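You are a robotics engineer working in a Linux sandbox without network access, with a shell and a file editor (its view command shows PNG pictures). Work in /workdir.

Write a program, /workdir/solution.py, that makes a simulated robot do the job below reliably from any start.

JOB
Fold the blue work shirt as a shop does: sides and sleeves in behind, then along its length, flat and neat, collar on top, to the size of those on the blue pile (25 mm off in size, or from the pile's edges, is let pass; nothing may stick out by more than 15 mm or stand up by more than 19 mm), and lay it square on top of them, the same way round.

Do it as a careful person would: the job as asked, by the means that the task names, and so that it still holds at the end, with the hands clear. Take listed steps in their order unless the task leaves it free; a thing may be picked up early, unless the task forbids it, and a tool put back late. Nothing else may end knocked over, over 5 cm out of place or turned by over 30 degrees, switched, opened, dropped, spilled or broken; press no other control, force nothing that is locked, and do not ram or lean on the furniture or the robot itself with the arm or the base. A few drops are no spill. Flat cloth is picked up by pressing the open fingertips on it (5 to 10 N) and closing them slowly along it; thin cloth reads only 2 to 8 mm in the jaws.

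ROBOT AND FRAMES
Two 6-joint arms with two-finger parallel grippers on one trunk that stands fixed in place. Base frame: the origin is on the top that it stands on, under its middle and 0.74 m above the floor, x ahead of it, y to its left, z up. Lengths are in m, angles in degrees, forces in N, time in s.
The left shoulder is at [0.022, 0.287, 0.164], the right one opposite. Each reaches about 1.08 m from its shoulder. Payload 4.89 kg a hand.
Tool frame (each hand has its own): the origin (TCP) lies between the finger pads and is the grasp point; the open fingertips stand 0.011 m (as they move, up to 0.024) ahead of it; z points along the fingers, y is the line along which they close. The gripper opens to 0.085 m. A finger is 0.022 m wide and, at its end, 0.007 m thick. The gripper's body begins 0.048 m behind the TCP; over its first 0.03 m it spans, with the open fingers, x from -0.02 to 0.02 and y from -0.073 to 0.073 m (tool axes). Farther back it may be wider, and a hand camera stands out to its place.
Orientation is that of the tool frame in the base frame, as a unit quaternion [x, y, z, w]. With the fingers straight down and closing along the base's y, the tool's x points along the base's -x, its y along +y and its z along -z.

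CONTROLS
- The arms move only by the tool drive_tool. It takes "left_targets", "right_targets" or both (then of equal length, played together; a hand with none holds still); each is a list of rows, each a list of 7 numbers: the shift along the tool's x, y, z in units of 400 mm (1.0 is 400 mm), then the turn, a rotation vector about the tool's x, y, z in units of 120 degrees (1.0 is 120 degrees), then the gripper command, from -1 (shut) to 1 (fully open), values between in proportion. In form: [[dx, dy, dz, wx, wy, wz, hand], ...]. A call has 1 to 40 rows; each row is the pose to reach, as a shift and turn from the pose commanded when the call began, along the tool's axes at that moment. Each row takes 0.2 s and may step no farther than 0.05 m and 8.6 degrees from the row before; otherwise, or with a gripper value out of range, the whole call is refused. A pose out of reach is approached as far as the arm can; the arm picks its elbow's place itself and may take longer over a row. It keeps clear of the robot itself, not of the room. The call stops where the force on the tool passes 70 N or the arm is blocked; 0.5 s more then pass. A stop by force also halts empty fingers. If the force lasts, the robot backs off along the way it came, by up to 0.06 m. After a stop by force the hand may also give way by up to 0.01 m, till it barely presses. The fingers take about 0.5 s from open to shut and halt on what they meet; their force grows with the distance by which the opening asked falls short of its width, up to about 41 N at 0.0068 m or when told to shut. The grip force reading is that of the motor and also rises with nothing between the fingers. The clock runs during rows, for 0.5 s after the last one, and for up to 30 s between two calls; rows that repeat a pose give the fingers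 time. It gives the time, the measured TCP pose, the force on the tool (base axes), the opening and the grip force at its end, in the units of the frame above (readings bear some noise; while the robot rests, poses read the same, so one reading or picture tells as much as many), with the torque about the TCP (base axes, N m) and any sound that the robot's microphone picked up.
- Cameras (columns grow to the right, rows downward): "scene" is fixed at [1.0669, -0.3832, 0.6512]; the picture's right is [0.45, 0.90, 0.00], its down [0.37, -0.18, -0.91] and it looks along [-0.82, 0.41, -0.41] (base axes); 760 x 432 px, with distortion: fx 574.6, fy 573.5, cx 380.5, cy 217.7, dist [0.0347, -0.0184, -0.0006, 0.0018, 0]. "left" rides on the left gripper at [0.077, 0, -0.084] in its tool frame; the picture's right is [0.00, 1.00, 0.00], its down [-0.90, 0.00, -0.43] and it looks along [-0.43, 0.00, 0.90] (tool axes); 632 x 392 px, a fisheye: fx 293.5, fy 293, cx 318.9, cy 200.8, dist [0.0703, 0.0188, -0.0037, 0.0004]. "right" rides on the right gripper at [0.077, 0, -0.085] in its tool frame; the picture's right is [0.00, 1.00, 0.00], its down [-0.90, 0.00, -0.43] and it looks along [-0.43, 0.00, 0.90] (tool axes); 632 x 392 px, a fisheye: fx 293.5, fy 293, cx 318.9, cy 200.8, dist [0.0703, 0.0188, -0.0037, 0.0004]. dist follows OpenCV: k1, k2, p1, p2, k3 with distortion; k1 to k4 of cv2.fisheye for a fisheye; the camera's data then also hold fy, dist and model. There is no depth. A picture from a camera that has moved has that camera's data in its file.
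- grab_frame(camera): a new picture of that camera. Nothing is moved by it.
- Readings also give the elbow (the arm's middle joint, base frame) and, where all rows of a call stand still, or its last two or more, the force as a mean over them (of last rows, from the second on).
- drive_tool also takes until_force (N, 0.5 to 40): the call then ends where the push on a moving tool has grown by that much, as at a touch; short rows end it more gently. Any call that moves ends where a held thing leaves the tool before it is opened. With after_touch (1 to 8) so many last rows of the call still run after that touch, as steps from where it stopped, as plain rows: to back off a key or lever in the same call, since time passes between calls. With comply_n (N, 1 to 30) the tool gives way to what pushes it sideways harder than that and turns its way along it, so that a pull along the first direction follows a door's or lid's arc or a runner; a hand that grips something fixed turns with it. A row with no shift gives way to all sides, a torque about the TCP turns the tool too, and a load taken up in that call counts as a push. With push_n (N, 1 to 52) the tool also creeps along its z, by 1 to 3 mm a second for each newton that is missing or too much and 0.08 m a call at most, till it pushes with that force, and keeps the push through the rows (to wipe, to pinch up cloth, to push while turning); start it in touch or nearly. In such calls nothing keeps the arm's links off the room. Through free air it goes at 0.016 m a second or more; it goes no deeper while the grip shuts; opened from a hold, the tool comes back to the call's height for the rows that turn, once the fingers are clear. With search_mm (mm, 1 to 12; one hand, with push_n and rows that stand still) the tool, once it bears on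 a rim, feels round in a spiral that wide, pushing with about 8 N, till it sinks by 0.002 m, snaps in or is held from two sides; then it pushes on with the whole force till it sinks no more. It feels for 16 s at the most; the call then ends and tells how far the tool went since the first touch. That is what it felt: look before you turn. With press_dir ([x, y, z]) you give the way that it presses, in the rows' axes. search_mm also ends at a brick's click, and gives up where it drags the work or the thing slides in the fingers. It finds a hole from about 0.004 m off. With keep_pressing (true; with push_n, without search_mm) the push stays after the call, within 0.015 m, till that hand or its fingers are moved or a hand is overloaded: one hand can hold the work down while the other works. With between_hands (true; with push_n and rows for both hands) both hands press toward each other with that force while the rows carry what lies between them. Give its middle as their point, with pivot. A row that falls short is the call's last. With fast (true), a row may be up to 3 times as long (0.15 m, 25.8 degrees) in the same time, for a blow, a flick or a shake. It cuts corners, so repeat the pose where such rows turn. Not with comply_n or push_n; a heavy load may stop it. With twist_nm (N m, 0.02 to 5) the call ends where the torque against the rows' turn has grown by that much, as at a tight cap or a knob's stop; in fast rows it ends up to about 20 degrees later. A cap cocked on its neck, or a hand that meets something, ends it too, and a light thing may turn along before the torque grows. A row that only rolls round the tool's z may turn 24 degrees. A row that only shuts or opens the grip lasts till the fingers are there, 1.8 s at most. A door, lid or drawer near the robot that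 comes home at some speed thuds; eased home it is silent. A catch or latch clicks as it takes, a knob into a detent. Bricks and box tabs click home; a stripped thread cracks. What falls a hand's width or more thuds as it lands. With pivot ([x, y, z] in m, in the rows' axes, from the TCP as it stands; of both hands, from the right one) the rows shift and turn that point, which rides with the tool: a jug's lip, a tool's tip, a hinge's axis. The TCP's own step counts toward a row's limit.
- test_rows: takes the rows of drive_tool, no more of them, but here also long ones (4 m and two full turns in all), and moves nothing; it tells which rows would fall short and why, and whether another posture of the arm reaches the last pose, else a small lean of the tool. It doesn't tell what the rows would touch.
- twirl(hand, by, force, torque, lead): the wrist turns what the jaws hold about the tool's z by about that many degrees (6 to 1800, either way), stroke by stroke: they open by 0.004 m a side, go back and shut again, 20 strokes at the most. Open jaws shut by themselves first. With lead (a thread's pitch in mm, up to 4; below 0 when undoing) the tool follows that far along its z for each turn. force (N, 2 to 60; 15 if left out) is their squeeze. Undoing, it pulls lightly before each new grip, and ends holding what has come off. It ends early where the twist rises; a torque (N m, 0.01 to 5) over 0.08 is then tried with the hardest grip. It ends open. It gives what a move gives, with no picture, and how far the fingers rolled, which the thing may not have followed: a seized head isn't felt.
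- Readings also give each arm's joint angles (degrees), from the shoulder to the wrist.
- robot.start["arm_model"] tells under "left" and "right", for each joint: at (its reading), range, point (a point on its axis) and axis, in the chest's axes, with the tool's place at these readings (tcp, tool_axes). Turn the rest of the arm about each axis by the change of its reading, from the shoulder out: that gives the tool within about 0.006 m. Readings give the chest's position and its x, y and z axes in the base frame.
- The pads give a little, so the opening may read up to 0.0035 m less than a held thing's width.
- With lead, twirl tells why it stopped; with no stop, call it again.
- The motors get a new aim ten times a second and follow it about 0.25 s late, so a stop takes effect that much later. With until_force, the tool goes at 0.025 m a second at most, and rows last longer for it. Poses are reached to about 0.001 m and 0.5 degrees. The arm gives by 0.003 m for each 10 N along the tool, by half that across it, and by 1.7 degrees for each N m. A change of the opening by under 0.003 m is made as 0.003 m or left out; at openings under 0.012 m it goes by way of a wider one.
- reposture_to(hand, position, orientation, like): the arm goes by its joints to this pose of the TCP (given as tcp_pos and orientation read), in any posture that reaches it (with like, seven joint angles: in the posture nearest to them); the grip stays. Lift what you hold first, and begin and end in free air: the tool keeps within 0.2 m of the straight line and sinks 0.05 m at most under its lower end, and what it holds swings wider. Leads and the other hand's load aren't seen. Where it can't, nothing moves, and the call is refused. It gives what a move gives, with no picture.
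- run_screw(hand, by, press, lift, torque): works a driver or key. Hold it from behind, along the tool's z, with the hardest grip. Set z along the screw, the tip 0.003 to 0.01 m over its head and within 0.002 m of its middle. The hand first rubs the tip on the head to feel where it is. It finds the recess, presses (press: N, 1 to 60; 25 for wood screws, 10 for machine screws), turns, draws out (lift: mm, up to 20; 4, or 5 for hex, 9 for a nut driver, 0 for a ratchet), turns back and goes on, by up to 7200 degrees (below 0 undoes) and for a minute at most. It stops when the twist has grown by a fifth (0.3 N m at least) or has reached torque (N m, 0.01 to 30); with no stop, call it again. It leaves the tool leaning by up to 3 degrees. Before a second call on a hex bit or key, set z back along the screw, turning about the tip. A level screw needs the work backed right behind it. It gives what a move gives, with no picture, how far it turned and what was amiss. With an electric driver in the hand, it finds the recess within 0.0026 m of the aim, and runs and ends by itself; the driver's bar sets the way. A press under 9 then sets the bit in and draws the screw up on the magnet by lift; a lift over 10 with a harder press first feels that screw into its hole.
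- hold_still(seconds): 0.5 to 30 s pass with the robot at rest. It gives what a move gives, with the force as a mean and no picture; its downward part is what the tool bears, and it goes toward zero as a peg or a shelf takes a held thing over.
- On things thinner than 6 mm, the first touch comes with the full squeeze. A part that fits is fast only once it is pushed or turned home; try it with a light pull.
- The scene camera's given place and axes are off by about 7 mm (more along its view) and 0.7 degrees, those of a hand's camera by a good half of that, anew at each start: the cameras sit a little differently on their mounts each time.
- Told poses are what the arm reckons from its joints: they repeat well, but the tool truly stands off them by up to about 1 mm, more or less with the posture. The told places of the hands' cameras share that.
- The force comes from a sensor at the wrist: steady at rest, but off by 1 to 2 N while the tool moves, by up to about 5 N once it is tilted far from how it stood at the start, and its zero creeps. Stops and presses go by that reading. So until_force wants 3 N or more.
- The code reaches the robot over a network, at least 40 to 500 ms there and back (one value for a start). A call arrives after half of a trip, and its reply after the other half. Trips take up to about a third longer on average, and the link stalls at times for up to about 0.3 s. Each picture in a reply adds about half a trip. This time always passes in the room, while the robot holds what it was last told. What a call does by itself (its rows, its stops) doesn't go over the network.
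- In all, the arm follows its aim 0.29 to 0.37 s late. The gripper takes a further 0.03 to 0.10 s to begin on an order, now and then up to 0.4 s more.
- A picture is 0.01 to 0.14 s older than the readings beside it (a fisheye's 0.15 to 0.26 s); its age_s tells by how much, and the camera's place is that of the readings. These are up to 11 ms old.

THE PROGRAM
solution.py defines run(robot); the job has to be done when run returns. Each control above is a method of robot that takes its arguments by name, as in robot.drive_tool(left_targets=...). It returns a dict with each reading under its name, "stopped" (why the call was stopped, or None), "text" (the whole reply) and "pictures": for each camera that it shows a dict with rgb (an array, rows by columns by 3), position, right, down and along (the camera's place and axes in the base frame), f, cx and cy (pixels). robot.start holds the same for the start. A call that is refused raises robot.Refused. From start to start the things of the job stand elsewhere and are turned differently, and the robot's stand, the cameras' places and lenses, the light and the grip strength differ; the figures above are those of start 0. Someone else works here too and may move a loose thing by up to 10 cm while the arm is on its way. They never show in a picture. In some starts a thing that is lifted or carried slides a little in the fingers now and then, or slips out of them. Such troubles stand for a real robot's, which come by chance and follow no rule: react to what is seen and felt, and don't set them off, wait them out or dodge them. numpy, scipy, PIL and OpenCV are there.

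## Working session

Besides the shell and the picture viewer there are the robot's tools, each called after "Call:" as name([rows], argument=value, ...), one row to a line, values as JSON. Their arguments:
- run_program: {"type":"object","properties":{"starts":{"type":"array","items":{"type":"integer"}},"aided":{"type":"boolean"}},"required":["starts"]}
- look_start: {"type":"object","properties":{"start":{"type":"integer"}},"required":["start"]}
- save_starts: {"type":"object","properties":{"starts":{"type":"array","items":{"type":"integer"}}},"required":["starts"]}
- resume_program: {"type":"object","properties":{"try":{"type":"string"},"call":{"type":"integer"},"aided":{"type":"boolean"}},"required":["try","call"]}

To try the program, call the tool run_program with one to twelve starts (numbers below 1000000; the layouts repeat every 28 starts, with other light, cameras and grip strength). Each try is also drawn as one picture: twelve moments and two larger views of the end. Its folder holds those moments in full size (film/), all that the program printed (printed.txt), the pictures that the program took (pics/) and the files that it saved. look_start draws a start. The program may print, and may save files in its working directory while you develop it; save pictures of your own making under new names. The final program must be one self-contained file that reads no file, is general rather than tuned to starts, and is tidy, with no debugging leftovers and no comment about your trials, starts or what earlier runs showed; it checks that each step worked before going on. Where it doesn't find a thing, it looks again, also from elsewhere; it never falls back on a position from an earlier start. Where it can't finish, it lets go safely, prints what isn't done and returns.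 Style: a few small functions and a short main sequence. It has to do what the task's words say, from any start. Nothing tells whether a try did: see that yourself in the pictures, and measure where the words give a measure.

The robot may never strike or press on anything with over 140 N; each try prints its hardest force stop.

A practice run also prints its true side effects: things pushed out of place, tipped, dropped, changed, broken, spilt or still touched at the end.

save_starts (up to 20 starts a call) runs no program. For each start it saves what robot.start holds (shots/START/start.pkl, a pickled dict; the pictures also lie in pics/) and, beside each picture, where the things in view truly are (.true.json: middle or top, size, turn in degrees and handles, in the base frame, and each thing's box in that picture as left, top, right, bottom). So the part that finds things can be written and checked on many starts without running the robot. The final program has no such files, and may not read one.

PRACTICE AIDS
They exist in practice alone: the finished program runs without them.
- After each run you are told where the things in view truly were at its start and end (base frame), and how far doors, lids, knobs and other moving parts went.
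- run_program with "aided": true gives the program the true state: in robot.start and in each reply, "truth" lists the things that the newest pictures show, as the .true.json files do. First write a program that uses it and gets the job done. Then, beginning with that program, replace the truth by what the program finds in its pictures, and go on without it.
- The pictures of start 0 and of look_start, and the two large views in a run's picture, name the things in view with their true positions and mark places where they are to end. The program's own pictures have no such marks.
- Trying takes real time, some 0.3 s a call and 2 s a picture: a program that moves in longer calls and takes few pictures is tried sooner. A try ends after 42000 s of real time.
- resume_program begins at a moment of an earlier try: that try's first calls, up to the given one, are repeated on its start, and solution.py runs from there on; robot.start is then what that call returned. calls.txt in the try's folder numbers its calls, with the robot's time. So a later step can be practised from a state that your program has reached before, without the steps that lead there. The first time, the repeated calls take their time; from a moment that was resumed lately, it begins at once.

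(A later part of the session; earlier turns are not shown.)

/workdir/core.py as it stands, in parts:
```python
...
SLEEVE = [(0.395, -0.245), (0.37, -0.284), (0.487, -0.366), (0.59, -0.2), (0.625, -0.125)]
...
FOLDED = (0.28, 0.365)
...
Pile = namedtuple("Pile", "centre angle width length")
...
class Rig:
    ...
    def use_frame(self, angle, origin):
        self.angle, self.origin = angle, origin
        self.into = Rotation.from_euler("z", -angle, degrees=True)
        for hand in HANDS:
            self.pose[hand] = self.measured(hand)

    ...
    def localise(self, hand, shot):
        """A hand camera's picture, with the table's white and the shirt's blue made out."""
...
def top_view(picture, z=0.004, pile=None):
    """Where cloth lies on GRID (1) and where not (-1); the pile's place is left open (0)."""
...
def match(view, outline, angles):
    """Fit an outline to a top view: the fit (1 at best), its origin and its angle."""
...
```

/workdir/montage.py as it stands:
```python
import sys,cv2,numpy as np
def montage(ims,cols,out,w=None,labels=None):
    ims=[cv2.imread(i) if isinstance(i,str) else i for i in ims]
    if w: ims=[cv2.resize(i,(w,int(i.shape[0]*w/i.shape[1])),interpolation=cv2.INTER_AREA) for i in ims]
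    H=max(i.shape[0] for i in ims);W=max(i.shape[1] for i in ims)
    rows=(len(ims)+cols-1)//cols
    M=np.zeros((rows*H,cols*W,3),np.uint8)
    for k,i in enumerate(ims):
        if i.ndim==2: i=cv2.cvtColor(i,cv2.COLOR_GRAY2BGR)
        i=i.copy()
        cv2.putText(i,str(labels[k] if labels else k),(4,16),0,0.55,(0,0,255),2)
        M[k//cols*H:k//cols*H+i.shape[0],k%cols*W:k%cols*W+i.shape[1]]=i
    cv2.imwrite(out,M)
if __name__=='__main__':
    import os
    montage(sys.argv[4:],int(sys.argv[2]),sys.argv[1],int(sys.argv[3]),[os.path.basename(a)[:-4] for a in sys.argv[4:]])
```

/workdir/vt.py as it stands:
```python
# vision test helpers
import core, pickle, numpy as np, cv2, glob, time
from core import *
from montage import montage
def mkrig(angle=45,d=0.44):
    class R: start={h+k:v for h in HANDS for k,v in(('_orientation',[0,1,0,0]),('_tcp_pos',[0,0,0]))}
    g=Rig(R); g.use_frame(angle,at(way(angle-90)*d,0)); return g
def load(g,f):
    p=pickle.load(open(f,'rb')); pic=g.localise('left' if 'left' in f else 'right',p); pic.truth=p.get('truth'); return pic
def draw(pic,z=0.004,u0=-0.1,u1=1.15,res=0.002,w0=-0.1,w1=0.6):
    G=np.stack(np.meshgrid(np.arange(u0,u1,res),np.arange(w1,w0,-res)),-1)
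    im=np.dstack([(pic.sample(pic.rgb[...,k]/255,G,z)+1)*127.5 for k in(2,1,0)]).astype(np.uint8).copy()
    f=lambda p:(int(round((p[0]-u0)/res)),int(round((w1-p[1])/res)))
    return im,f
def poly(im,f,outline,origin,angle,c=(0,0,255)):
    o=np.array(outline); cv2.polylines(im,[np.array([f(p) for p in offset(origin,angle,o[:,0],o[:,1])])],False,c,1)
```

Call:
run_program(starts=[29,30,31,32,35,39], aided=true)

```text
start 29: the program ran to its end; ended at 115 s after 45 calls; force stops 0; side effects: shirt pile was pushed out of place; picture: runs/014_start29/film.png
truly, at the start (base frame, m): blue work shirt middle [0.283, -0.019, 0.045], its own corners (two of the hem, then the upper outer ends) [[0.275, -0.028, 0.055], [0.361, -0.056, 0.002], [0.294, -0.044, 0.001], [0.35, 0.087, 0.001]], the middle of its top edge [0.307, 0.011, 0.004], 13% lying open; folded blue work shirt middle [0.622, 0.302, 0.029], turned 55.0 degrees; folded blue work shirt middle [0.618, 0.304, 0.009], turned 53.0 degrees
truly, at the end (base frame, m): blue work shirt middle [0.491, 0.208, 0.004], its own corners (two of the hem, then the upper outer ends) [[0.095, 0.21, 0.013], [0.479, 0.007, 0.002], [0.79, 0.141, -0.097], [0.545, 0.363, 0.008]], the middle of its top edge [0.681, 0.402, 0.028], 66% lying open
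Not done: the flat shirt was not found

start 30: the program ran to its end; ended at 76 s after 35 calls; force stops 0; side effects: shirt pile was pushed out of place; picture: runs/014_start30/film.png
truly, at the start (base frame, m): blue work shirt middle [0.339, -0.027, 0.045], its own corners (two of the hem, then the upper outer ends) [[0.329, -0.034, 0.055], [0.408, -0.079, 0.002], [0.345, -0.053, 0.001], [0.427, 0.063, 0.001]], the middle of its top edge [0.369, -0.003, 0.004], 13% lying open; folded blue work shirt middle [0.718, 0.412, 0.029], turned 41.0 degrees; folded blue work shirt middle [0.724, 0.425, 0.009], turned 39.0 degrees
truly, at the end (base frame, m): blue work shirt middle [0.381, 0.197, 0.018], its own corners (two of the hem, then the upper outer ends) [[0.244, 0.014, 0.037], [0.434, 0.064, 0.002], [0.623, 0.483, 0.059], [0.31, 0.01, 0.001]], the middle of its top edge [0.533, 0.265, 0.002], 27% lying open
Not done: the shoulder was not found

start 31: the program ran to its end; ended at 114 s after 46 calls; force stops 0; side effects: shirt pile was pushed out of place; picture: runs/014_start31/film.png
truly, at the start (base frame, m): blue work shirt middle [0.331, -0.038, 0.045], its own corners (two of the hem, then the upper outer ends) [[0.327, -0.049, 0.055], [0.417, -0.049, 0.002], [0.349, -0.058, 0.001], [0.363, 0.084, 0.001]], the middle of its top edge [0.345, -0.002, 0.004], 13% lying open; folded blue work shirt middle [0.59, 0.256, 0.029], turned 48.0 degrees; folded blue work shirt middle [0.59, 0.263, 0.009], turned 45.0 degrees
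truly, at the end (base frame, m): blue work shirt middle [0.479, 0.206, 0.003], its own corners (two of the hem, then the upper outer ends) [[0.095, 0.083, 0.002], [0.319, -0.117, 0.002], [0.79, 0.139, -0.081], [0.561, 0.371, 0.01]], the middle of its top edge [0.67, 0.417, 0.033], 75% lying open
Not done: the flat shirt was not found

start 32: the program ran to its end; ended at 122 s after 48 calls; force stops 0; side effects: shirt pile was pushed out of place; picture: runs/014_start32/film.png
truly, at the start (base frame, m): blue work shirt middle [0.319, 0.046, 0.045], its own corners (two of the hem, then the upper outer ends) [[0.311, 0.037, 0.055], [0.395, 0.005, 0.002], [0.329, 0.021, 0.001], [0.391, 0.149, 0.001]], the middle of its top edge [0.345, 0.075, 0.004], 13% lying open; folded blue work shirt middle [0.625, 0.355, 0.029], turned 44.0 degrees; folded blue work shirt middle [0.628, 0.366, 0.009], turned 42.0 degrees
truly, at the end (base frame, m): blue work shirt middle [0.503, 0.198, 0.002], its own corners (two of the hem, then the upper outer ends) [[0.084, 0.087, 0.002], [0.41, -0.183, 0.005], [0.823, 0.167, -0.092], [0.564, 0.366, 0.01]], the middle of its top edge [0.676, 0.428, 0.031], 80% lying open
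Not done: the flat shirt was not found

start 35: the program ran to its end; ended at 119 s after 48 calls; force stops 0; side effects: shirt pile was pushed out of place; picture: runs/014_start35/film.png
truly, at the start (base frame, m): blue work shirt middle [0.273, 0.007, 0.045], its own corners (two of the hem, then the upper outer ends) [[0.265, -0.002, 0.055], [0.351, -0.029, 0.002], [0.284, -0.017, 0.001], [0.34, 0.114, 0.001]], the middle of its top edge [0.297, 0.038, 0.004], 13% lying open; folded blue work shirt middle [0.631, 0.393, 0.029], turned 50.0 degrees; folded blue work shirt middle [0.63, 0.399, 0.009], turned 47.0 degrees
truly, at the end (base frame, m): blue work shirt middle [0.473, 0.244, 0.003], its own corners (two of the hem, then the upper outer ends) [[0.054, 0.13, 0.002], [0.393, -0.144, 0.002], [0.799, 0.211, -0.064], [0.547, 0.41, 0.007]], the middle of its top edge [0.625, 0.483, 0.033], 78% lying open
Not done: the flat shirt was not found

start 39: the program ran to its end; ended at 105 s after 45 calls; force stops 0; side effects: shirt pile was pushed out of place; picture: runs/014_start39/film.png
truly, at the start (base frame, m): blue work shirt middle [0.354, -0.043, 0.045], its own corners (two of the hem, then the upper outer ends) [[0.345, -0.051, 0.055], [0.426, -0.092, 0.002], [0.361, -0.069, 0.001], [0.436, 0.052, 0.001]], the middle of its top edge [0.383, -0.018, 0.004], 13% lying open; folded blue work shirt middle [0.726, 0.349, 0.029], turned 53.0 degrees
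truly, at the end (base frame, m): blue work shirt middle [0.533, 0.166, 0.002], its own corners (two of the hem, then the upper outer ends) [[0.123, 0.046, 0.02], [0.437, -0.225, 0.002], [0.845, 0.128, -0.088], [0.597, 0.332, 0.01]], the middle of its top edge [0.704, 0.386, 0.04], 80% lying open
Not done: the flat shirt was not found
```

```bash
cd /workdir; cat runs/014_start29/log.txt | cut -c1-260; cat > vw.py <<'E'
# vw.py cols width pattern... : montage of saved pictures; hand-camera pictures from above are rectified
from vt import *
import sys,os
def get(f):
    p=pickle.load(open(f,'rb'))
    if p['rgb'].ndim<3: p['rgb']=cv2.imdecode(p['rgb'],1)
    return p
def pic(f,g=None):
    p=get(f); h='left' if 'left' in f else 'right'
    if g is None: g=mkrig()
    if h not in g.white:
        g.localise(h,get(sorted(glob.glob(os.path.dirname(f)+f'/*_{h}.pkl'))[0]))
    g.use_frame(*p['frame']); q=g.localise(h,p); q.truth=p['truth']; q.read=p['read']; q.g=g; return q
def image(f,res=0.002,**k):
    p=get(f)
    if 'scene' in f or p['along'][2]>-0.85: return p['rgb'][...,::-1].copy()
    return draw(pic(f),res=res,**k)[0]
if __name__=='__main__':
    F=[f for a in sys.argv[3:] for f in sorted(glob.glob('runs/'+a))]
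    k=eval('dict(%s)'%os.environ.get('K',''))
    montage([image(f,**k) for f in F],int(sys.argv[1]),'v/a.png',int(sys.argv[2]) or None,[f.split('start')[-1][:-4] for f in F]); print(len(F))
E
python vw.py 3 600 '014*/*spread_left*' '014*/*sides_left*'
```

```text
lane 29 {'SCENE': ('carry', 'follow')} {}
1 survey t 2.1 wall 2 | l [0.452, 0.3, 0.591] w0.0851 F[-0.3, -0.4, -0.2] | r [0.452, -0.18, 0.591] w0.0851 F[-1.0, -0.2, -0.9] 
2 look left survey
      truth [[0.275, -0.028, 0.055], [0.361, -0.056, 0.002], [0.294, -0.044, 0.001], [0.35, 0.087, 0.001], [0.307, 0.011, 0.004]] top 0.133
3 look right survey
      truth [[0.275, -0.028, 0.055], [0.361, -0.056, 0.002], [0.294, -0.044, 0.001], [0.35, 0.087, 0.001], [0.307, 0.011, 0.004]] top 0.133
    find_edge (np.float64(45.19796649524718), array([ 0.319, -0.317,  0.   ]))
4 survey t 5.2 wall 7 | l [0.5, 0.299, 0.55] w0.0851 F[0.1, -0.0, 0.1] | r [0.05, 0.082, 0.362] w0.0851 F[-0.6, 0.4, 0.2] 
5 seek t 6.8 wall 9 | l [0.621, 0.299, 0.55] w0.0851 F[-0.6, -0.1, 0.2] | r [0.05, 0.082, 0.362] w0.0851 F[-0.5, 0.2, -0.1] 
6 look left seek
      truth [[0.174, 0.234, 0.055], [0.215, 0.154, 0.002], [0.176, 0.21, 0.001], [0.308, 0.262, 0.001], [0.224, 0.239, 0.004]] top 0.133
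    find_pile Pile(centre=array([0.652, 0.225]), angle=np.float64(10.5), width=0.28, length=0.365)
7 slide_pile t 16.3 wall 24 | l [0.735, 0.226, 0.21] w0.0851 F[0.5, 0.4, -0.5] | r [0.05, 0.082, 0.362] w0.0851 F[-0.3, 0.3, 0.1] 
8 slide_pile>seek t 19.6 wall 28 | l [0.75, 0.299, 0.551] w0.0851 F[-0.3, -0.1, -0.3] | r [0.05, 0.082, 0.362] w0.0851 F[-0.6, 0.3, 0.2] 
9 look left slide_pile>seek
      truth [[0.174, 0.234, 0.055], [0.215, 0.154, 0.002], [0.176, 0.21, 0.001], [0.308, 0.262, 0.001], [0.224, 0.239, 0.004]] top 0.133
    find_pile Pile(centre=array([0.909, 0.225]), angle=np.float64(0.0), width=0.28, length=0.365)
10 take_diagonal>pick_up>seek t 23.6 wall 33 | l [0.36, 0.298, 0.551] w0.0851 F[0.4, 0.1, 0.1] | r [0.05, 0.082, 0.362] w0.0851 F[-0.6, 0.2, -0.3] 
11 look left take_diagonal>pick_up>seek
      truth [[0.174, 0.234, 0.055], [0.215, 0.154, 0.002], [0.176, 0.21, 0.001], [0.308, 0.262, 0.001], [0.224, 0.239, 0.004]] top 0.133
    find_heap (array([0.191, 0.23 ]), True)
12 take_diagonal>pick_up t 28.3 wall 39 | l [0.601, 0.214, 0.455] w0.0851 F[-2.4, 0.6, -1.2] | r [0.192, 0.232, 0.224] w0.0451 F[-0.5, -0.1, -0.1] 
13 take_diagonal>pick_up t 35.6 wall 295 | l [0.601, 0.214, 0.455] w0.0851 F[-2.3, 0.6, -1.1] | r [0.192, 0.232, 0.101] w0.0067 F[-0.3, 0.4, 0.9] 
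14 take_diagonal>pick_up t 37.0 wall 317 | l [0.601, 0.214, 0.455] w0.0851 F[-2.3, 0.6, -1.1] | r [0.191, 0.231, 0.246] w0.0067 F[-0.6, 0.6, -0.9] 
15 take_diagonal>pick_up t 42.1 wall 379 | l [0.601, 0.214, 0.455] w0.0851 F[-2.2, 0.5, -1.2] | r [0.309, 0.209, 0.999] w0.0064 F[-3.8, -0.8, -0.2] 
16 look left take_diagonal>take_tip
      truth [[0.37, 0.203, 0.88], [0.473, 0.187, 0.703], [0.344, 0.189, 0.508], [0.336, 0.271, 0.716], [0.383, 0.222, 0.683]] top 1.025
    find_tip [-0.981 -0.053  0.185]
17 take_diagonal>take_tip t 44.7 wall 414 | l [0.433, 0.315, 0.505] w0.0851 F[-1.3, 1.8, -1.5] | r [0.309, 0.209, 0.999] w0.0064 F[-4.2, -1.0, 0.1] 
18 look left take_diagonal>take_tip
      truth [[0.37, 0.203, 0.88], [0.474, 0.188, 0.703], [0.34, 0.191, 0.508], [0.335, 0.273, 0.716], [0.382, 0.223, 0.683]] top 1.025
    find_tip [-0.67  -0.735  0.104]
19 take_diagonal>take_tip t 48.7 wall 471 | l [0.315, 0.188, 0.517] w0.0028 F[-1.5, 1.7, -1.6] | r [0.309, 0.209, 0.999] w0.0064 F[-4.0, -0.8, 0.0] 
    take_tip 0.49856446060824344
20 take_diagonal>hand_over t 56.0 wall 553 | l [0.334, 0.238, 0.998] w0.0028 F[-0.4, 3.1, -3.0] | r [0.33, -0.054, 0.335] w0.0851 F[-1.5, -0.9, -1.3] 
21 look right take_diagonal>take_tip
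      truth [[0.411, 0.205, 0.235], [0.31, 0.153, 0.475], [0.332, 0.218, 1.001], [0.301, 0.227, 0.337], [0.214, 0.243, 0.693]] top 1.022
    find_tip [ 0.197  0.966 -0.165]
22 take_diagonal>take_tip t 58.6 wall 580 | l [0.334, 0.237, 0.997] w0.0028 F[-0.3, 3.3, -3.1] | r [0.256, 0.11, 0.255] w0.0851 F[-2.8, -1.3, 0.2] 
23 look right take_diagonal>take_tip
      truth [[0.41, 0.208, 0.234], [0.309, 0.151, 0.474], [0.333, 0.218, 1.001], [0.303, 0.226, 0.337], [0.217, 0.248, 0.693]] top 1.021
    find_tip [0.799 0.598 0.066]
24 take_diagonal>take_tip t 62.2 wall 620 | l [0.334, 0.237, 0.998] w0.0028 F[-0.4, 3.4, -2.9] | r [0.409, 0.214, 0.26] w0.002 F[-3.0, -0.5, 0.1] 
    take_tip 0.7590119475183144
25 spread t 69.7 wall 753 | l [0.921, 0.354, 0.104] w0.0028 F[-0.4, 0.4, 0.0] | r [0.151, 0.354, 0.106] w0.0017 F[0.1, -0.2, -0.1] 
26 spread t 72.1 wall 796 | l [0.819, 0.322, 0.291] w0.0851 F[0.4, 0.4, -0.5] | r [0.151, 0.353, 0.107] w0.0017 F[-0.1, 0.1, -0.2] 
27 spread>seek t 74.8 wall 852 | l [0.5, 0.3, 0.551] w0.0851 F[-0.1, 0.1, -0.4] | r [0.151, 0.353, 0.107] w0.0017 F[0.2, -0.2, -0.3] 
28 look left spread>seek
      truth [[0.151, 0.346, 0.067], [0.488, 0.132, 0.011], [0.919, 0.314, 0.047], [0.392, 0.053, 0.001], [0.75, 0.174, 0.004]] top 0.117
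    find_shoulder (array([0.544, 0.099]), -50)
29 spread>pinch t 79.3 wall 932 | l [0.544, 0.101, 0.026] w0.0504 F[0.0, 0.1, 0.4] | r [0.151, 0.353, 0.107] w0.0017 F[0.0, 0.1, -0.2] 
30 spread>pinch t 86.7 wall 1074 | l [0.545, 0.1, 0.026] w0.0039 F[0.7, 1.0, 8.2] | r [0.151, 0.353, 0.107] w0.002 F[0.1, 0.1, -0.4] 
31 spread>hang t 88.2 wall 1101 | l [0.544, 0.1, 0.123] w0.0036 F[-0.2, 0.4, -0.5] | r [0.151, 0.352, 0.206] w0.002 F[0.2, 0.1, -0.9] 
32 spread>hang>carry t 91.7 wall 1139 | l [0.657, -0.034, 0.536] w0.0036 F[-0.1, 1.2, -0.9] | r [0.15, -0.04, 0.544] w0.002 F[-0.2, 0.6, -1.1] 
      truth [[0.151, -0.046, 0.5], [0.315, 0.024, 0.114], [0.607, 0.014, 0.011], [0.636, -0.07, 0.377], [0.733, -0.035, 0.33]] top 0.554
34 spread>hang t 96.2 wall 1174 | l [0.656, -0.033, 0.535] w0.0036 F[-1.2, 1.1, -0.9] | r [0.077, -0.04, 0.543] w0.002 F[1.1, 0.5, -0.9] stopped in row 16 (right hand): the force on the tool changed by as much as was asked; the commanded pose now lies on the r
    hang 0.5830915614478823
35 spread>lay_out>carry t 101.2 wall 1219 | l [0.713, 0.426, 0.032] w0.0036 F[-0.9, -2.5, 2.1] | r [0.129, 0.426, 0.036] w0.002 F[0.4, -0.6, -0.9] 
      truth [[0.132, 0.437, 0.003], [0.343, 0.116, 0.003], [0.657, -0.013, -0.096], [0.643, 0.323, 0.01], [0.762, 0.253, 0.029]] top 0.045
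37 spread>lay_out>release t 106.6 wall 1244 | l [0.501, 0.296, 0.547] w0.0851 F[-0.2, -0.1, 0.0] | r [0.049, 0.08, 0.362] w0.0851 F[-0.3, 1.5, -0.3] 
38 fold_sides>seek t 107.6 wall 1245 | l [0.501, 0.296, 0.547] w0.0851 F[-0.4, -0.1, -0.1] | r [0.049, 0.08, 0.362] w0.0851 F[-0.6, 0.9, -0.2] 
39 look left fold_sides>seek
      truth [[0.216, 0.53, 0.013], [0.342, 0.114, 0.002], [0.657, -0.012, -0.097], [0.642, 0.318, 0.008], [0.765, 0.249, 0.028]] top 0.046
    find_fold_line None
40 fold_sides>seek t 109.7 wall 1247 | l [0.421, 0.217, 0.547] w0.0851 F[0.4, -0.4, 0.2] | r [0.049, 0.08, 0.362] w0.0851 F[-0.6, 0.9, -0.4] 
41 look left fold_sides>seek
      truth [[0.216, 0.53, 0.013], [0.342, 0.114, 0.002], [0.657, -0.012, -0.097], [0.642, 0.318, 0.008], [0.765, 0.249, 0.028]] top 0.046
    find_fold_line None
42 fold_sides>seek t 112.2 wall 1249 | l [0.582, 0.346, 0.547] w0.0851 F[-0.2, 0.1, 0.2] | r [0.049, 0.08, 0.362] w0.0851 F[-0.8, 1.1, -0.2] 
43 look left fold_sides>seek
      truth [[0.216, 0.53, 0.013], [0.342, 0.114, 0.002], [0.657, -0.012, -0.097], [0.642, 0.318, 0.008], [0.765, 0.249, 0.028]] top 0.046
    find_fold_line None
44 let_go t 113.9 wall 1251 | l [0.582, 0.345, 0.547] w0.0851 F[-0.1, -0.1, 0.1] | r [0.049, 0.08, 0.362] w0.0851 F[-0.3, 0.8, 0.0] 
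45 let_go t 115.1 wall 1252 | l [0.501, 0.296, 0.547] w0.0851 F[-0.1, 0.1, 0.0] | r [0.049, 0.08, 0.362] w0.0851 F[-0.6, 1.1, -0.1] 
end
23
```

View /workdir/v/a.png

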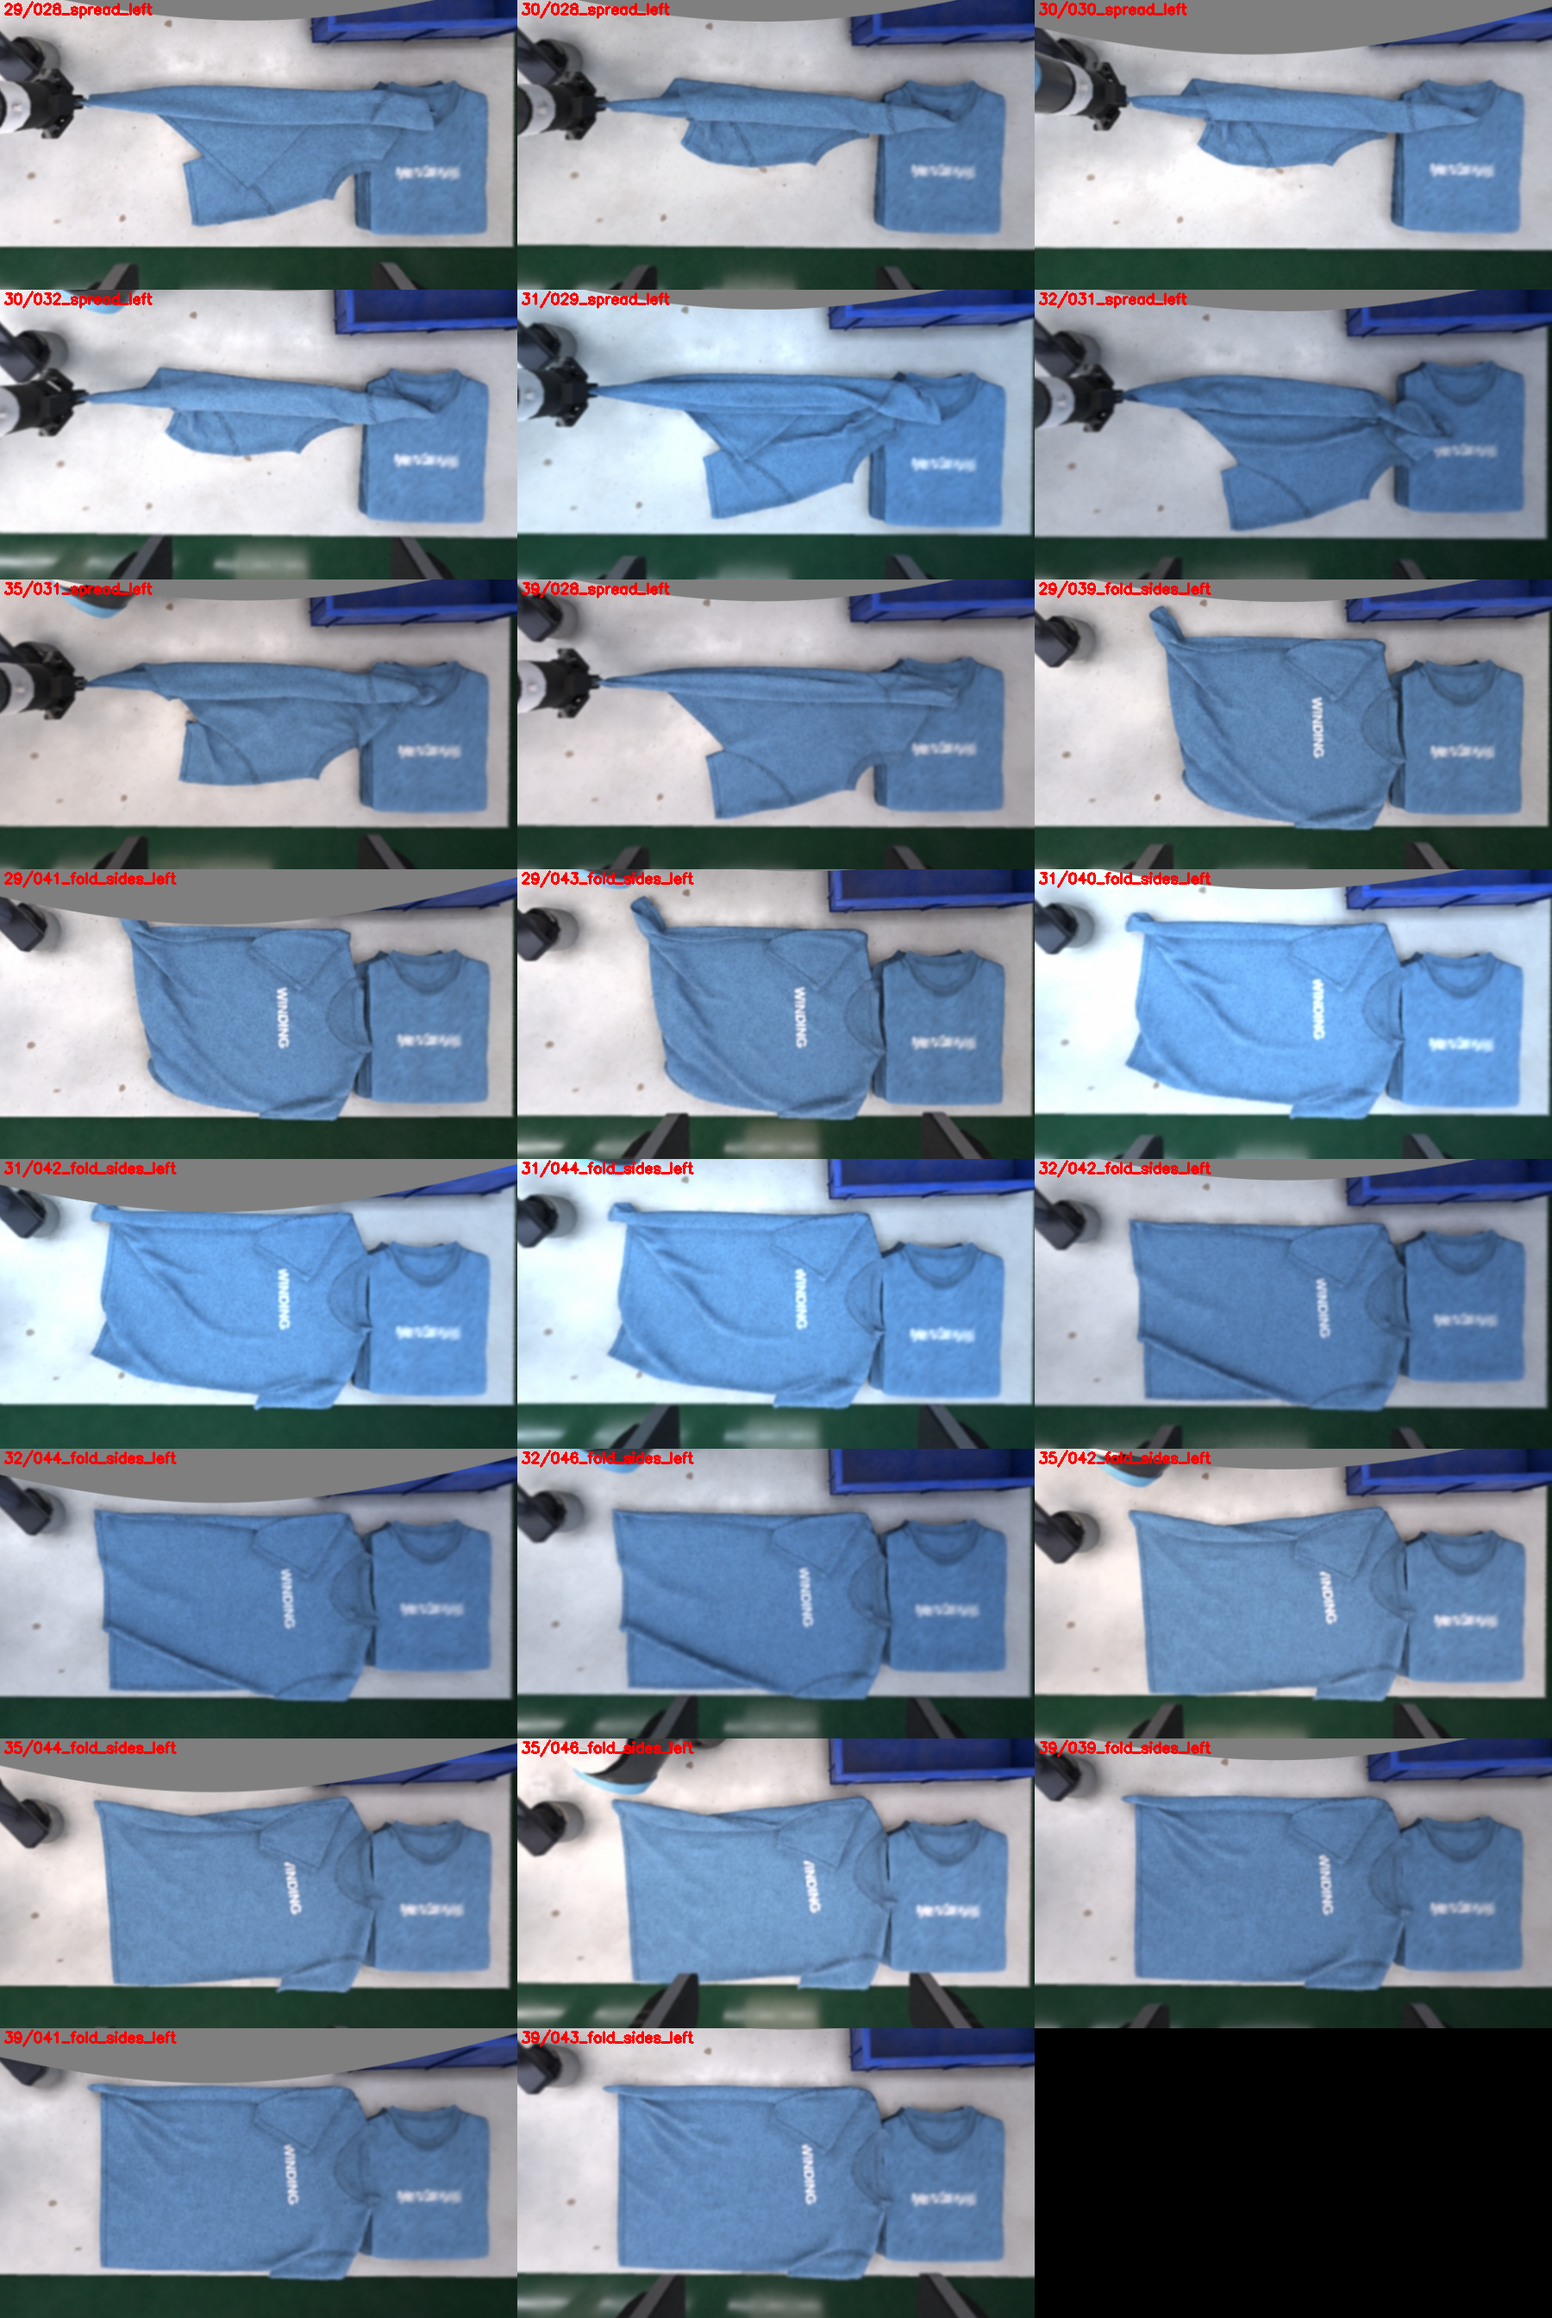

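```bash
cd /workdir; for s in 30 31 32 35 39; do echo == $s; grep -E "take_tip [0-9]|hang|pinch|pick_up t|take_tip t|lay_out" runs/014_start$s/log.txt | cut -c1-200 | sed 's/take_diagonal>//'; done; sed -n '13p;30p' runs/014_start29/calls.txt | cut -c1-600
```

```text
== 30
12 pick_up t 23.9 wall 33 | l [0.601, 0.211, 0.455] w0.0853 F[-0.6, -0.6, 1.3] | r [0.23, 0.178, 0.222] w0.0453 F[-0.1, 0.0, 0.0] 
13 pick_up t 28.1 wall 215 | l [0.601, 0.211, 0.455] w0.0853 F[-0.7, -0.7, 1.1] | r [0.23, 0.178, 0.099] w0.0047 F[-0.1, -0.3, 0.6] 
14 pick_up t 29.5 wall 262 | l [0.601, 0.211, 0.455] w0.0853 F[-0.5, -0.6, 1.2] | r [0.229, 0.179, 0.244] w0.0043 F[0.6, 0.5, -1.6] 
15 pick_up t 34.5 wall 328 | l [0.601, 0.211, 0.455] w0.0853 F[-0.5, -0.5, 1.2] | r [0.308, 0.21, 0.998] w0.0043 F[3.5, 11.2, 0.9] 
17 take_tip t 36.9 wall 358 | l [0.433, 0.333, 0.511] w0.0853 F[-0.4, -1.3, 1.9] | r [0.307, 0.21, 0.998] w0.0043 F[3.8, 11.2, 1.2] 
19 take_tip t 40.1 wall 398 | l [0.325, 0.228, 0.519] w0.0019 F[-0.5, -0.6, 2.0] | r [0.308, 0.21, 0.998] w0.0043 F[3.8, 11.0, 1.1] 
    take_tip 0.493732705040083
22 take_tip t 49.7 wall 518 | l [0.335, 0.237, 0.999] w0.0019 F[0.4, -1.6, 1.1] | r [0.198, 0.109, 0.257] w0.0853 F[1.9, 7.0, 1.9] 
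24 take_tip t 52.6 wall 546 | l [0.335, 0.237, 0.998] w0.0019 F[0.3, -1.6, 0.7] | r [0.295, 0.181, 0.267] w0.0031 F[1.8, 7.8, 2.5] 
    take_tip 0.745431284912446
== 31
13 pick_up t 28.9 wall 41 | l [0.601, 0.217, 0.455] w0.0853 F[-1.0, 0.4, 0.6] | r [0.21, 0.192, 0.222] w0.0452 F[-0.8, -0.1, 0.3] 
14 pick_up t 36.2 wall 303 | l [0.601, 0.217, 0.455] w0.0853 F[-1.1, 0.5, 0.6] | r [0.21, 0.192, 0.101] w0.0075 F[-0.4, -0.1, 1.7] 
15 pick_up t 37.7 wall 328 | l [0.601, 0.217, 0.455] w0.0853 F[-0.7, 0.3, 0.7] | r [0.21, 0.192, 0.245] w0.0073 F[0.0, 0.3, -1.3] 
16 pick_up t 42.8 wall 397 | l [0.601, 0.217, 0.455] w0.0853 F[-1.0, 0.0, 0.7] | r [0.309, 0.214, 0.999] w0.0073 F[-0.6, 1.1, -1.4] 
18 take_tip t 45.5 wall 435 | l [0.434, 0.31, 0.526] w0.0853 F[0.1, 1.6, -0.7] | r [0.309, 0.214, 0.999] w0.0073 F[-0.5, 1.5, -1.2] 
20 take_tip t 49.9 wall 500 | l [0.338, 0.178, 0.53] w0.0023 F[-0.3, 2.0, -0.4] | r [0.309, 0.214, 0.999] w0.0073 F[-0.5, 1.2, -1.1] 
    take_tip 0.4855439749521726
23 take_tip t 60.0 wall 625 | l [0.335, 0.24, 0.998] w0.0023 F[-0.3, 3.3, -2.8] | r [0.225, 0.121, 0.275] w0.0848 F[-0.6, 1.0, -0.9] 
25 take_tip t 63.6 wall 667 | l [0.335, 0.24, 0.998] w0.0023 F[-0.3, 3.6, -3.0] | r [0.346, 0.21, 0.284] w0.0023 F[-1.2, 1.2, -0.8] 
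    take_tip 0.7298036258633912
30 spread>pinch t 80.8 wall 890 | l [0.55, 0.105, 0.025] w0.0499 F[0.2, -0.1, 0.8] | r [0.149, 0.353, 0.107] w0.0023 F[0.0, 0.1, 0.4] 
31 spread>pinch t 84.5 wall 946 | l [0.55, 0.105, 0.027] w0.0031 F[1.6, -0.3, 6.3] | r [0.148, 0.353, 0.107] w0.0023 F[-0.1, -0.2, 0.4] 
32 spread>hang t 86.0 wall 968 | l [0.55, 0.105, 0.123] w0.0031 F[0.1, -0.4, -0.6] | r [0.149, 0.352, 0.207] w0.0023 F[-0.0, -0.4, -0.7] 
33 spread>hang>carry t 89.6 wall 1009 | l [0.657, -0.032, 0.537] w0.0031 F[0.3, 1.4, -1.4] | r [0.15, -0.04, 0.543] w0.0023 F[0.1, 0.4, -0.4] 
35 spread>hang t 94.1 wall 1066 | l [0.656, -0.031, 0.537] w0.0031 F[-1.3, 1.4, -1.1] | r [0.071, -0.04, 0.544] w0.0023 F[2.1, -0.0, -0.7] 
    hang 0.5895826905838616
36 spread>lay_out>carry t 99.2 wall 1126 | l [0.72, 0.428, 0.033] w0.0031 F[-2.2, -2.2, 1.1] | r [0.128, 0.426, 0.035] w0.0023 F[0.8, -0.1, -0.9] 
38 spread>lay_out>release t 104.6 wall 1154 | l [0.501, 0.298, 0.548] w0.0853 F[-0.1, 0.0, 0.1] | r [0.049, 0.08, 0.361] w0.0853 F[-0.1, 0.7, 0.3] 
== 32
15 pick_up t 39.1 wall 50 | l [0.603, 0.218, 0.455] w0.0851 F[-0.9, -1.5, 1.0] | r [0.27, 0.245, 0.221] w0.0451 F[0.5, 0.1, -0.3] 
16 pick_up t 42.7 wall 187 | l [0.603, 0.217, 0.455] w0.0851 F[-1.1, -1.3, 0.8] | r [0.27, 0.245, 0.099] w0.0041 F[0.3, 0.6, 1.0] 
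17 pick_up t 44.2 wall 252 | l [0.603, 0.217, 0.455] w0.0851 F[-1.3, -1.4, 0.8] | r [0.27, 0.245, 0.244] w0.0041 F[-0.3, 0.1, -1.5] 
18 pick_up t 49.2 wall 319 | l [0.604, 0.218, 0.455] w0.0851 F[-1.1, -1.5, 1.0] | r [0.31, 0.214, 0.997] w0.0037 F[0.7, 2.5, 0.3] 
20 take_tip t 52.0 wall 354 | l [0.433, 0.317, 0.506] w0.0851 F[1.5, -0.3, 0.6] | r [0.31, 0.214, 0.997] w0.0037 F[0.7, 2.0, -0.2] 
22 take_tip t 56.5 wall 412 | l [0.308, 0.188, 0.519] w0.0022 F[0.8, -0.3, 1.7] | r [0.31, 0.214, 0.997] w0.0037 F[0.6, 1.8, -0.3] 
    take_tip 0.4970512471269005
25 take_tip t 66.7 wall 549 | l [0.336, 0.24, 0.998] w0.0022 F[2.5, -1.2, 0.2] | r [0.224, 0.116, 0.286] w0.0847 F[-0.6, 2.8, 1.3] 
27 take_tip t 70.3 wall 599 | l [0.336, 0.24, 0.998] w0.0022 F[2.0, -1.0, 0.0] | r [0.342, 0.21, 0.293] w0.0022 F[-1.1, 2.3, 1.3] 
    take_tip 0.718758490076157
32 spread>pinch t 88.0 wall 837 | l [0.554, 0.071, 0.026] w0.0503 F[-0.7, -0.3, 1.0] | r [0.15, 0.35, 0.104] w0.0022 F[0.2, 0.2, 0.0] 
33 spread>pinch t 91.6 wall 891 | l [0.555, 0.071, 0.026] w0.0037 F[-0.2, -0.4, 7.6] | r [0.15, 0.35, 0.104] w0.0022 F[0.1, 0.1, 0.1] 
34 spread>hang t 93.2 wall 917 | l [0.555, 0.071, 0.124] w0.0037 F[0.6, -0.8, 0.4] | r [0.151, 0.35, 0.204] w0.0022 F[0.7, 0.3, -0.4] 
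35 spread>hang>carry t 96.7 wall 960 | l [0.654, -0.03, 0.539] w0.0037 F[0.4, 1.0, -0.2] | r [0.151, -0.04, 0.543] w0.0022 F[0.4, 0.3, -1.0] 
37 spread>hang t 101.6 wall 1003 | l [0.653, -0.03, 0.538] w0.0037 F[0.5, 0.6, 0.7] | r [0.07, -0.04, 0.543] w0.0022 F[0.8, 0.1, -0.8] 
    hang 0.5898451921012909
38 spread>lay_out>carry t 106.8 wall 1064 | l [0.72, 0.428, 0.034] w0.0037 F[-1.3, -2.1, 1.4] | r [0.132, 0.426, 0.035] w0.0022 F[-0.1, 0.6, 0.7] 
40 spread>lay_out>release t 112.3 wall 1092 | l [0.499, 0.3, 0.548] w0.0851 F[-0.8, -0.4, 0.3] | r [0.05, 0.08, 0.361] w0.0851 F[0.2, -0.1, -0.2] 
== 35
15 pick_up t 36.9 wall 47 | l [0.6, 0.158, 0.455] w0.0852 F[3.6, -0.1, -0.6] | r [0.204, 0.203, 0.222] w0.0451 F[-0.1, -0.3, 0.3] 
16 pick_up t 44.1 wall 303 | l [0.601, 0.159, 0.455] w0.0852 F[3.7, -0.2, -0.5] | r [0.204, 0.204, 0.101] w0.0065 F[0.4, -0.2, 1.2] 
17 pick_up t 45.5 wall 324 | l [0.601, 0.159, 0.455] w0.0852 F[4.0, 0.1, -0.5] | r [0.204, 0.203, 0.245] w0.0065 F[0.1, -0.1, -1.3] 
18 pick_up t 50.6 wall 382 | l [0.601, 0.159, 0.455] w0.0852 F[3.9, -0.1, -0.4] | r [0.306, 0.158, 0.999] w0.0065 F[0.2, -3.6, -1.2] 
20 take_tip t 53.1 wall 412 | l [0.431, 0.274, 0.508] w0.0852 F[0.9, -0.4, -0.9] | r [0.306, 0.158, 0.999] w0.0065 F[-0.2, -3.8, -1.1] 
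22 take_tip t 56.4 wall 456 | l [0.32, 0.161, 0.516] w0.0019 F[1.1, 0.1, -0.6] | r [0.306, 0.158, 0.999] w0.0065 F[-0.2, -3.8, -0.7] 
    take_tip 0.4973597146880878
25 take_tip t 66.2 wall 553 | l [0.334, 0.185, 0.998] w0.0019 F[-3.4, 1.7, -2.2] | r [0.196, 0.063, 0.222] w0.0852 F[0.5, -2.3, 0.2] 
27 take_tip t 70.0 wall 584 | l [0.334, 0.185, 0.998] w0.0019 F[-3.0, 1.5, -2.1] | r [0.299, 0.099, 0.24] w0.0029 F[0.0, -2.6, 0.4] 
    take_tip 0.7747068079147417
32 spread>pinch t 86.9 wall 779 | l [0.524, 0.128, 0.025] w0.0504 F[-0.4, 0.9, 0.0] | r [0.147, 0.352, 0.106] w0.0029 F[0.3, -0.1, -0.3] 
33 spread>pinch t 89.5 wall 814 | l [0.525, 0.127, 0.026] w0.004 F[-0.1, 0.3, 6.9] | r [0.147, 0.352, 0.106] w0.0029 F[0.2, -0.4, 0.0] 
34 spread>hang t 91.0 wall 840 | l [0.523, 0.127, 0.123] w0.004 F[-0.2, 0.9, -0.7] | r [0.148, 0.352, 0.206] w0.0029 F[0.3, -0.4, -1.1] 
35 spread>hang>carry t 95.3 wall 894 | l [0.655, -0.033, 0.539] w0.004 F[-2.7, 1.0, -0.9] | r [0.15, -0.04, 0.544] w0.0029 F[-0.1, 0.5, -0.7] 
37 spread>hang t 99.7 wall 945 | l [0.655, -0.033, 0.539] w0.004 F[-2.7, 1.3, -1.5] | r [0.07, -0.041, 0.544] w0.0029 F[1.1, -0.1, -0.6] 
    hang 0.5900234948277849
38 spread>lay_out>carry t 104.7 wall 1004 | l [0.719, 0.429, 0.035] w0.004 F[0.4, 0.4, 0.0] | r [0.13, 0.427, 0.035] w0.0029 F[-0.1, -1.0, 0.1] 
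40 spread>lay_out>release t 110.0 wall 1036 | l [0.499, 0.299, 0.549] w0.0852 F[-0.1, 1.1, -1.0] | r [0.049, 0.08, 0.361] w0.0852 F[0.3, -0.0, -0.1] 
== 39
12 pick_up t 23.9 wall 33 | l [0.601, 0.266, 0.455] w0.0852 F[1.1, 1.1, -0.1] | r [0.222, 0.214, 0.223] w0.0452 F[-0.1, 0.1, 0.5] 
13 pick_up t 31.1 wall 298 | l [0.601, 0.266, 0.455] w0.0852 F[1.6, 1.0, 0.1] | r [0.221, 0.215, 0.101] w0.0076 F[-0.3, 0.4, 0.8] 
14 pick_up t 32.5 wall 319 | l [0.601, 0.266, 0.455] w0.0852 F[1.6, 0.8, -0.1] | r [0.221, 0.214, 0.246] w0.0076 F[-0.2, 0.2, -1.1] 
15 pick_up t 37.5 wall 376 | l [0.601, 0.266, 0.455] w0.0852 F[1.6, 1.1, 0.0] | r [0.309, 0.263, 0.999] w0.0072 F[-3.2, 1.8, 1.4] 
17 take_tip t 40.0 wall 410 | l [0.432, 0.384, 0.516] w0.0852 F[1.1, -0.1, 0.5] | r [0.309, 0.263, 0.999] w0.0072 F[-3.7, 1.9, 1.5] 
19 take_tip t 43.9 wall 466 | l [0.316, 0.275, 0.526] w0.004 F[1.7, 0.6, 0.4] | r [0.31, 0.263, 0.999] w0.0072 F[-3.6, 1.6, 1.8] 
    take_tip 0.48850640174074805
22 take_tip t 53.7 wall 570 | l [0.337, 0.29, 0.999] w0.0036 F[-0.4, 0.2, -0.1] | r [0.193, 0.166, 0.254] w0.0848 F[-1.6, 1.3, 0.5] 
24 take_tip t 57.0 wall 606 | l [0.337, 0.29, 0.999] w0.0036 F[-0.1, 0.4, 0.0] | r [0.28, 0.292, 0.255] w0.0024 F[-2.2, 1.1, 0.5] 
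    take_tip 0.7598838294720145
29 spread>pinch t 73.9 wall 822 | l [0.558, 0.077, 0.025] w0.05 F[0.2, -1.1, 0.1] | r [0.149, 0.353, 0.106] w0.0024 F[-0.1, 0.1, -0.4] 
30 spread>pinch t 77.1 wall 872 | l [0.558, 0.076, 0.026] w0.0036 F[1.5, -1.2, 5.8] | r [0.148, 0.353, 0.106] w0.0024 F[0.1, 0.2, -0.1] 
31 spread>hang t 78.5 wall 890 | l [0.558, 0.077, 0.122] w0.0036 F[0.9, -0.8, -0.4] | r [0.149, 0.352, 0.206] w0.0024 F[0.1, 0.1, -0.7] 
32 spread>hang>carry t 81.9 wall 938 | l [0.655, -0.025, 0.536] w0.0036 F[-0.5, -1.2, 0.2] | r [0.15, -0.041, 0.544] w0.0024 F[-0.1, 0.6, -0.4] 
34 spread>hang t 86.2 wall 979 | l [0.655, -0.025, 0.536] w0.0036 F[-0.9, -1.1, 0.2] | r [0.07, -0.04, 0.544] w0.0024 F[0.5, 0.1, -0.8] 
    hang 0.590282100483635
35 spread>lay_out>carry t 91.4 wall 1041 | l [0.72, 0.429, 0.032] w0.0036 F[-0.5, -0.9, 0.6] | r [0.13, 0.426, 0.035] w0.0024 F[1.1, 0.7, 0.0] 
37 spread>lay_out>release t 96.6 wall 1067 | l [0.5, 0.301, 0.548] w0.0848 F[0.8, -0.4, -0.1] | r [0.049, 0.08, 0.361] w0.0852 F[-0.6, 0.7, -0.1] 
13 35.6 s drive_tool
30 86.7 s drive_tool
```

```bash
cd /workdir; for s in 29 30 31 32 35 39; do echo == $s; grep -E "find_pile|find_edge|slide_pile t" runs/014_start$s/log.txt | cut -c1-130; done; cat > t5.py <<'E'
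from vw import *
ims=[]
SH=[(0.565,-0.24),(0.59,-0.2),(0.645,-0.08),(0.622,-0.05),(0.612,-0.02),(0.612,0.01)]
for f in sorted(glob.glob('runs/014*/*spread_left.pkl')):
    if '30/03' in f: continue
    p=pic(f); pile=Pile(np.array([0.91,0.23]),0,*FOLDED); v=top_view(p,pile=pile)
    a=match(v,SLEEVE,range(-80,-9,3)); b=match(v,SH,range(-80,-9,3)); print(f,np.round([a[0],b[0]],2),a[2],b[2])
    im,g=draw(p,u0=0.2,u1=0.85,w0=-0.02,w1=0.42,res=0.001); poly(im,g,SLEEVE,*a[1:]); poly(im,g,SH,*b[1:],c=(0,255,255)); ims.append(im)
montage(ims,3,'v/a.png')
E
python t5.py
```

```text
== 29
    find_edge (np.float64(45.19796649524718), array([ 0.319, -0.317,  0.   ]))
    find_pile Pile(centre=array([0.652, 0.225]), angle=np.float64(10.5), width=0.28, length=0.365)
7 slide_pile t 16.3 wall 24 | l [0.735, 0.226, 0.21] w0.0851 F[0.5, 0.4, -0.5] | r [0.05, 0.082, 0.362] w0.0851 F[-0.3, 0.3, 0.1] 
    find_pile Pile(centre=array([0.909, 0.225]), angle=np.float64(0.0), width=0.28, length=0.365)
== 30
    find_edge (np.float64(45.06349589146728), array([ 0.315, -0.315,  0.   ]))
    find_pile Pile(centre=array([0.804, 0.23 ]), angle=np.float64(-4.0), width=0.28, length=0.365)
7 slide_pile t 13.8 wall 21 | l [0.734, 0.229, 0.21] w0.0853 F[-0.1, 0.4, 0.0] | r [0.051, 0.08, 0.361] w0.0853 F[0.5, 0.2, -0.2] 
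    find_pile Pile(centre=array([0.908, 0.23 ]), angle=np.float64(-1.5), width=0.28, length=0.365)
== 31
    find_edge (np.float64(45.17098555326823), array([ 0.321, -0.319,  0.   ]))
    find_pile Pile(centre=array([0.596, 0.219]), angle=np.float64(2.5), width=0.28, length=0.365)
7 slide_pile t 16.5 wall 27 | l [0.734, 0.22, 0.165] w0.0853 F[0.1, -0.0, -0.4] | r [0.05, 0.082, 0.361] w0.0853 F[0.1, -0.1, 0.3]
8 slide_pile t 17.5 wall 28 | l [0.734, 0.22, 0.21] w0.0853 F[-0.0, -0.1, -0.5] | r [0.05, 0.082, 0.361] w0.0853 F[0.0, 0.0, 0.4] 
    find_pile Pile(centre=array([0.908, 0.218]), angle=np.float64(-1.0), width=0.28, length=0.365)
== 32
    find_edge (np.float64(44.761333379711694), array([ 0.316, -0.318,  0.   ]))
    find_pile Pile(centre=array([0.696, 0.255]), angle=np.float64(0.0), width=0.28, length=0.365)
7 slide_pile t 16.2 wall 23 | l [0.735, 0.255, 0.211] w0.0851 F[-0.1, -0.1, 1.0] | r [0.05, 0.08, 0.361] w0.0851 F[0.5, 0.1, -0.2]
    find_pile Pile(centre=array([0.903, 0.252]), angle=np.float64(0.0), width=0.28, length=0.365)
10 slide_pile t 26.5 wall 35 | l [0.735, 0.251, 0.21] w0.0851 F[-0.4, -0.0, 0.7] | r [0.05, 0.08, 0.361] w0.0851 F[0.4, 0.1, -0.2]
    find_pile Pile(centre=array([0.918, 0.255]), angle=np.float64(0.0), width=0.28, length=0.365)
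== 35
    find_edge (np.float64(45.46296751982596), array([ 0.283, -0.279,  0.   ]))
    find_pile Pile(centre=array([0.723, 0.226]), angle=np.float64(4.5), width=0.28, length=0.365)
7 slide_pile t 15.1 wall 22 | l [0.734, 0.225, 0.211] w0.0852 F[-1.3, 1.0, -0.4] | r [0.049, 0.081, 0.362] w0.0852 F[0.5, -0.5, 0.
    find_pile Pile(centre=array([0.903, 0.225]), angle=np.float64(0.0), width=0.28, length=0.365)
10 slide_pile t 26.8 wall 35 | l [0.735, 0.224, 0.21] w0.0852 F[-1.3, 0.9, -0.6] | r [0.049, 0.081, 0.362] w0.0852 F[0.6, -0.3, 0.
    find_pile Pile(centre=array([0.915, 0.228]), angle=np.float64(0.0), width=0.28, length=0.365)
== 39
    find_edge (np.float64(45.11371676564728), array([ 0.355, -0.354,  0.   ]))
    find_pile Pile(centre=array([0.761, 0.233]), angle=np.float64(7.5), width=0.28, length=0.365)
7 slide_pile t 14.0 wall 21 | l [0.733, 0.233, 0.209] w0.0852 F[0.4, -1.5, 0.2] | r [0.05, 0.081, 0.362] w0.0852 F[0.4, 0.3, 0.3] 
    find_pile Pile(centre=array([0.907, 0.234]), angle=np.float64(1.0), width=0.28, length=0.365)
runs/014_start29/028_spread_left.pkl [0.75 0.65] -50 -47
runs/014_start30/028_spread_left.pkl [0.51 0.63] -59 -65
runs/014_start31/029_spread_left.pkl [0.79 0.7 ] -47 -47
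runs/014_start32/031_spread_left.pkl [0.75 0.72] -47 -47
runs/014_start35/031_spread_left.pkl [0.75 0.73] -59 -62
runs/014_start39/028_spread_left.pkl [0.78 0.67] -47 -50
```

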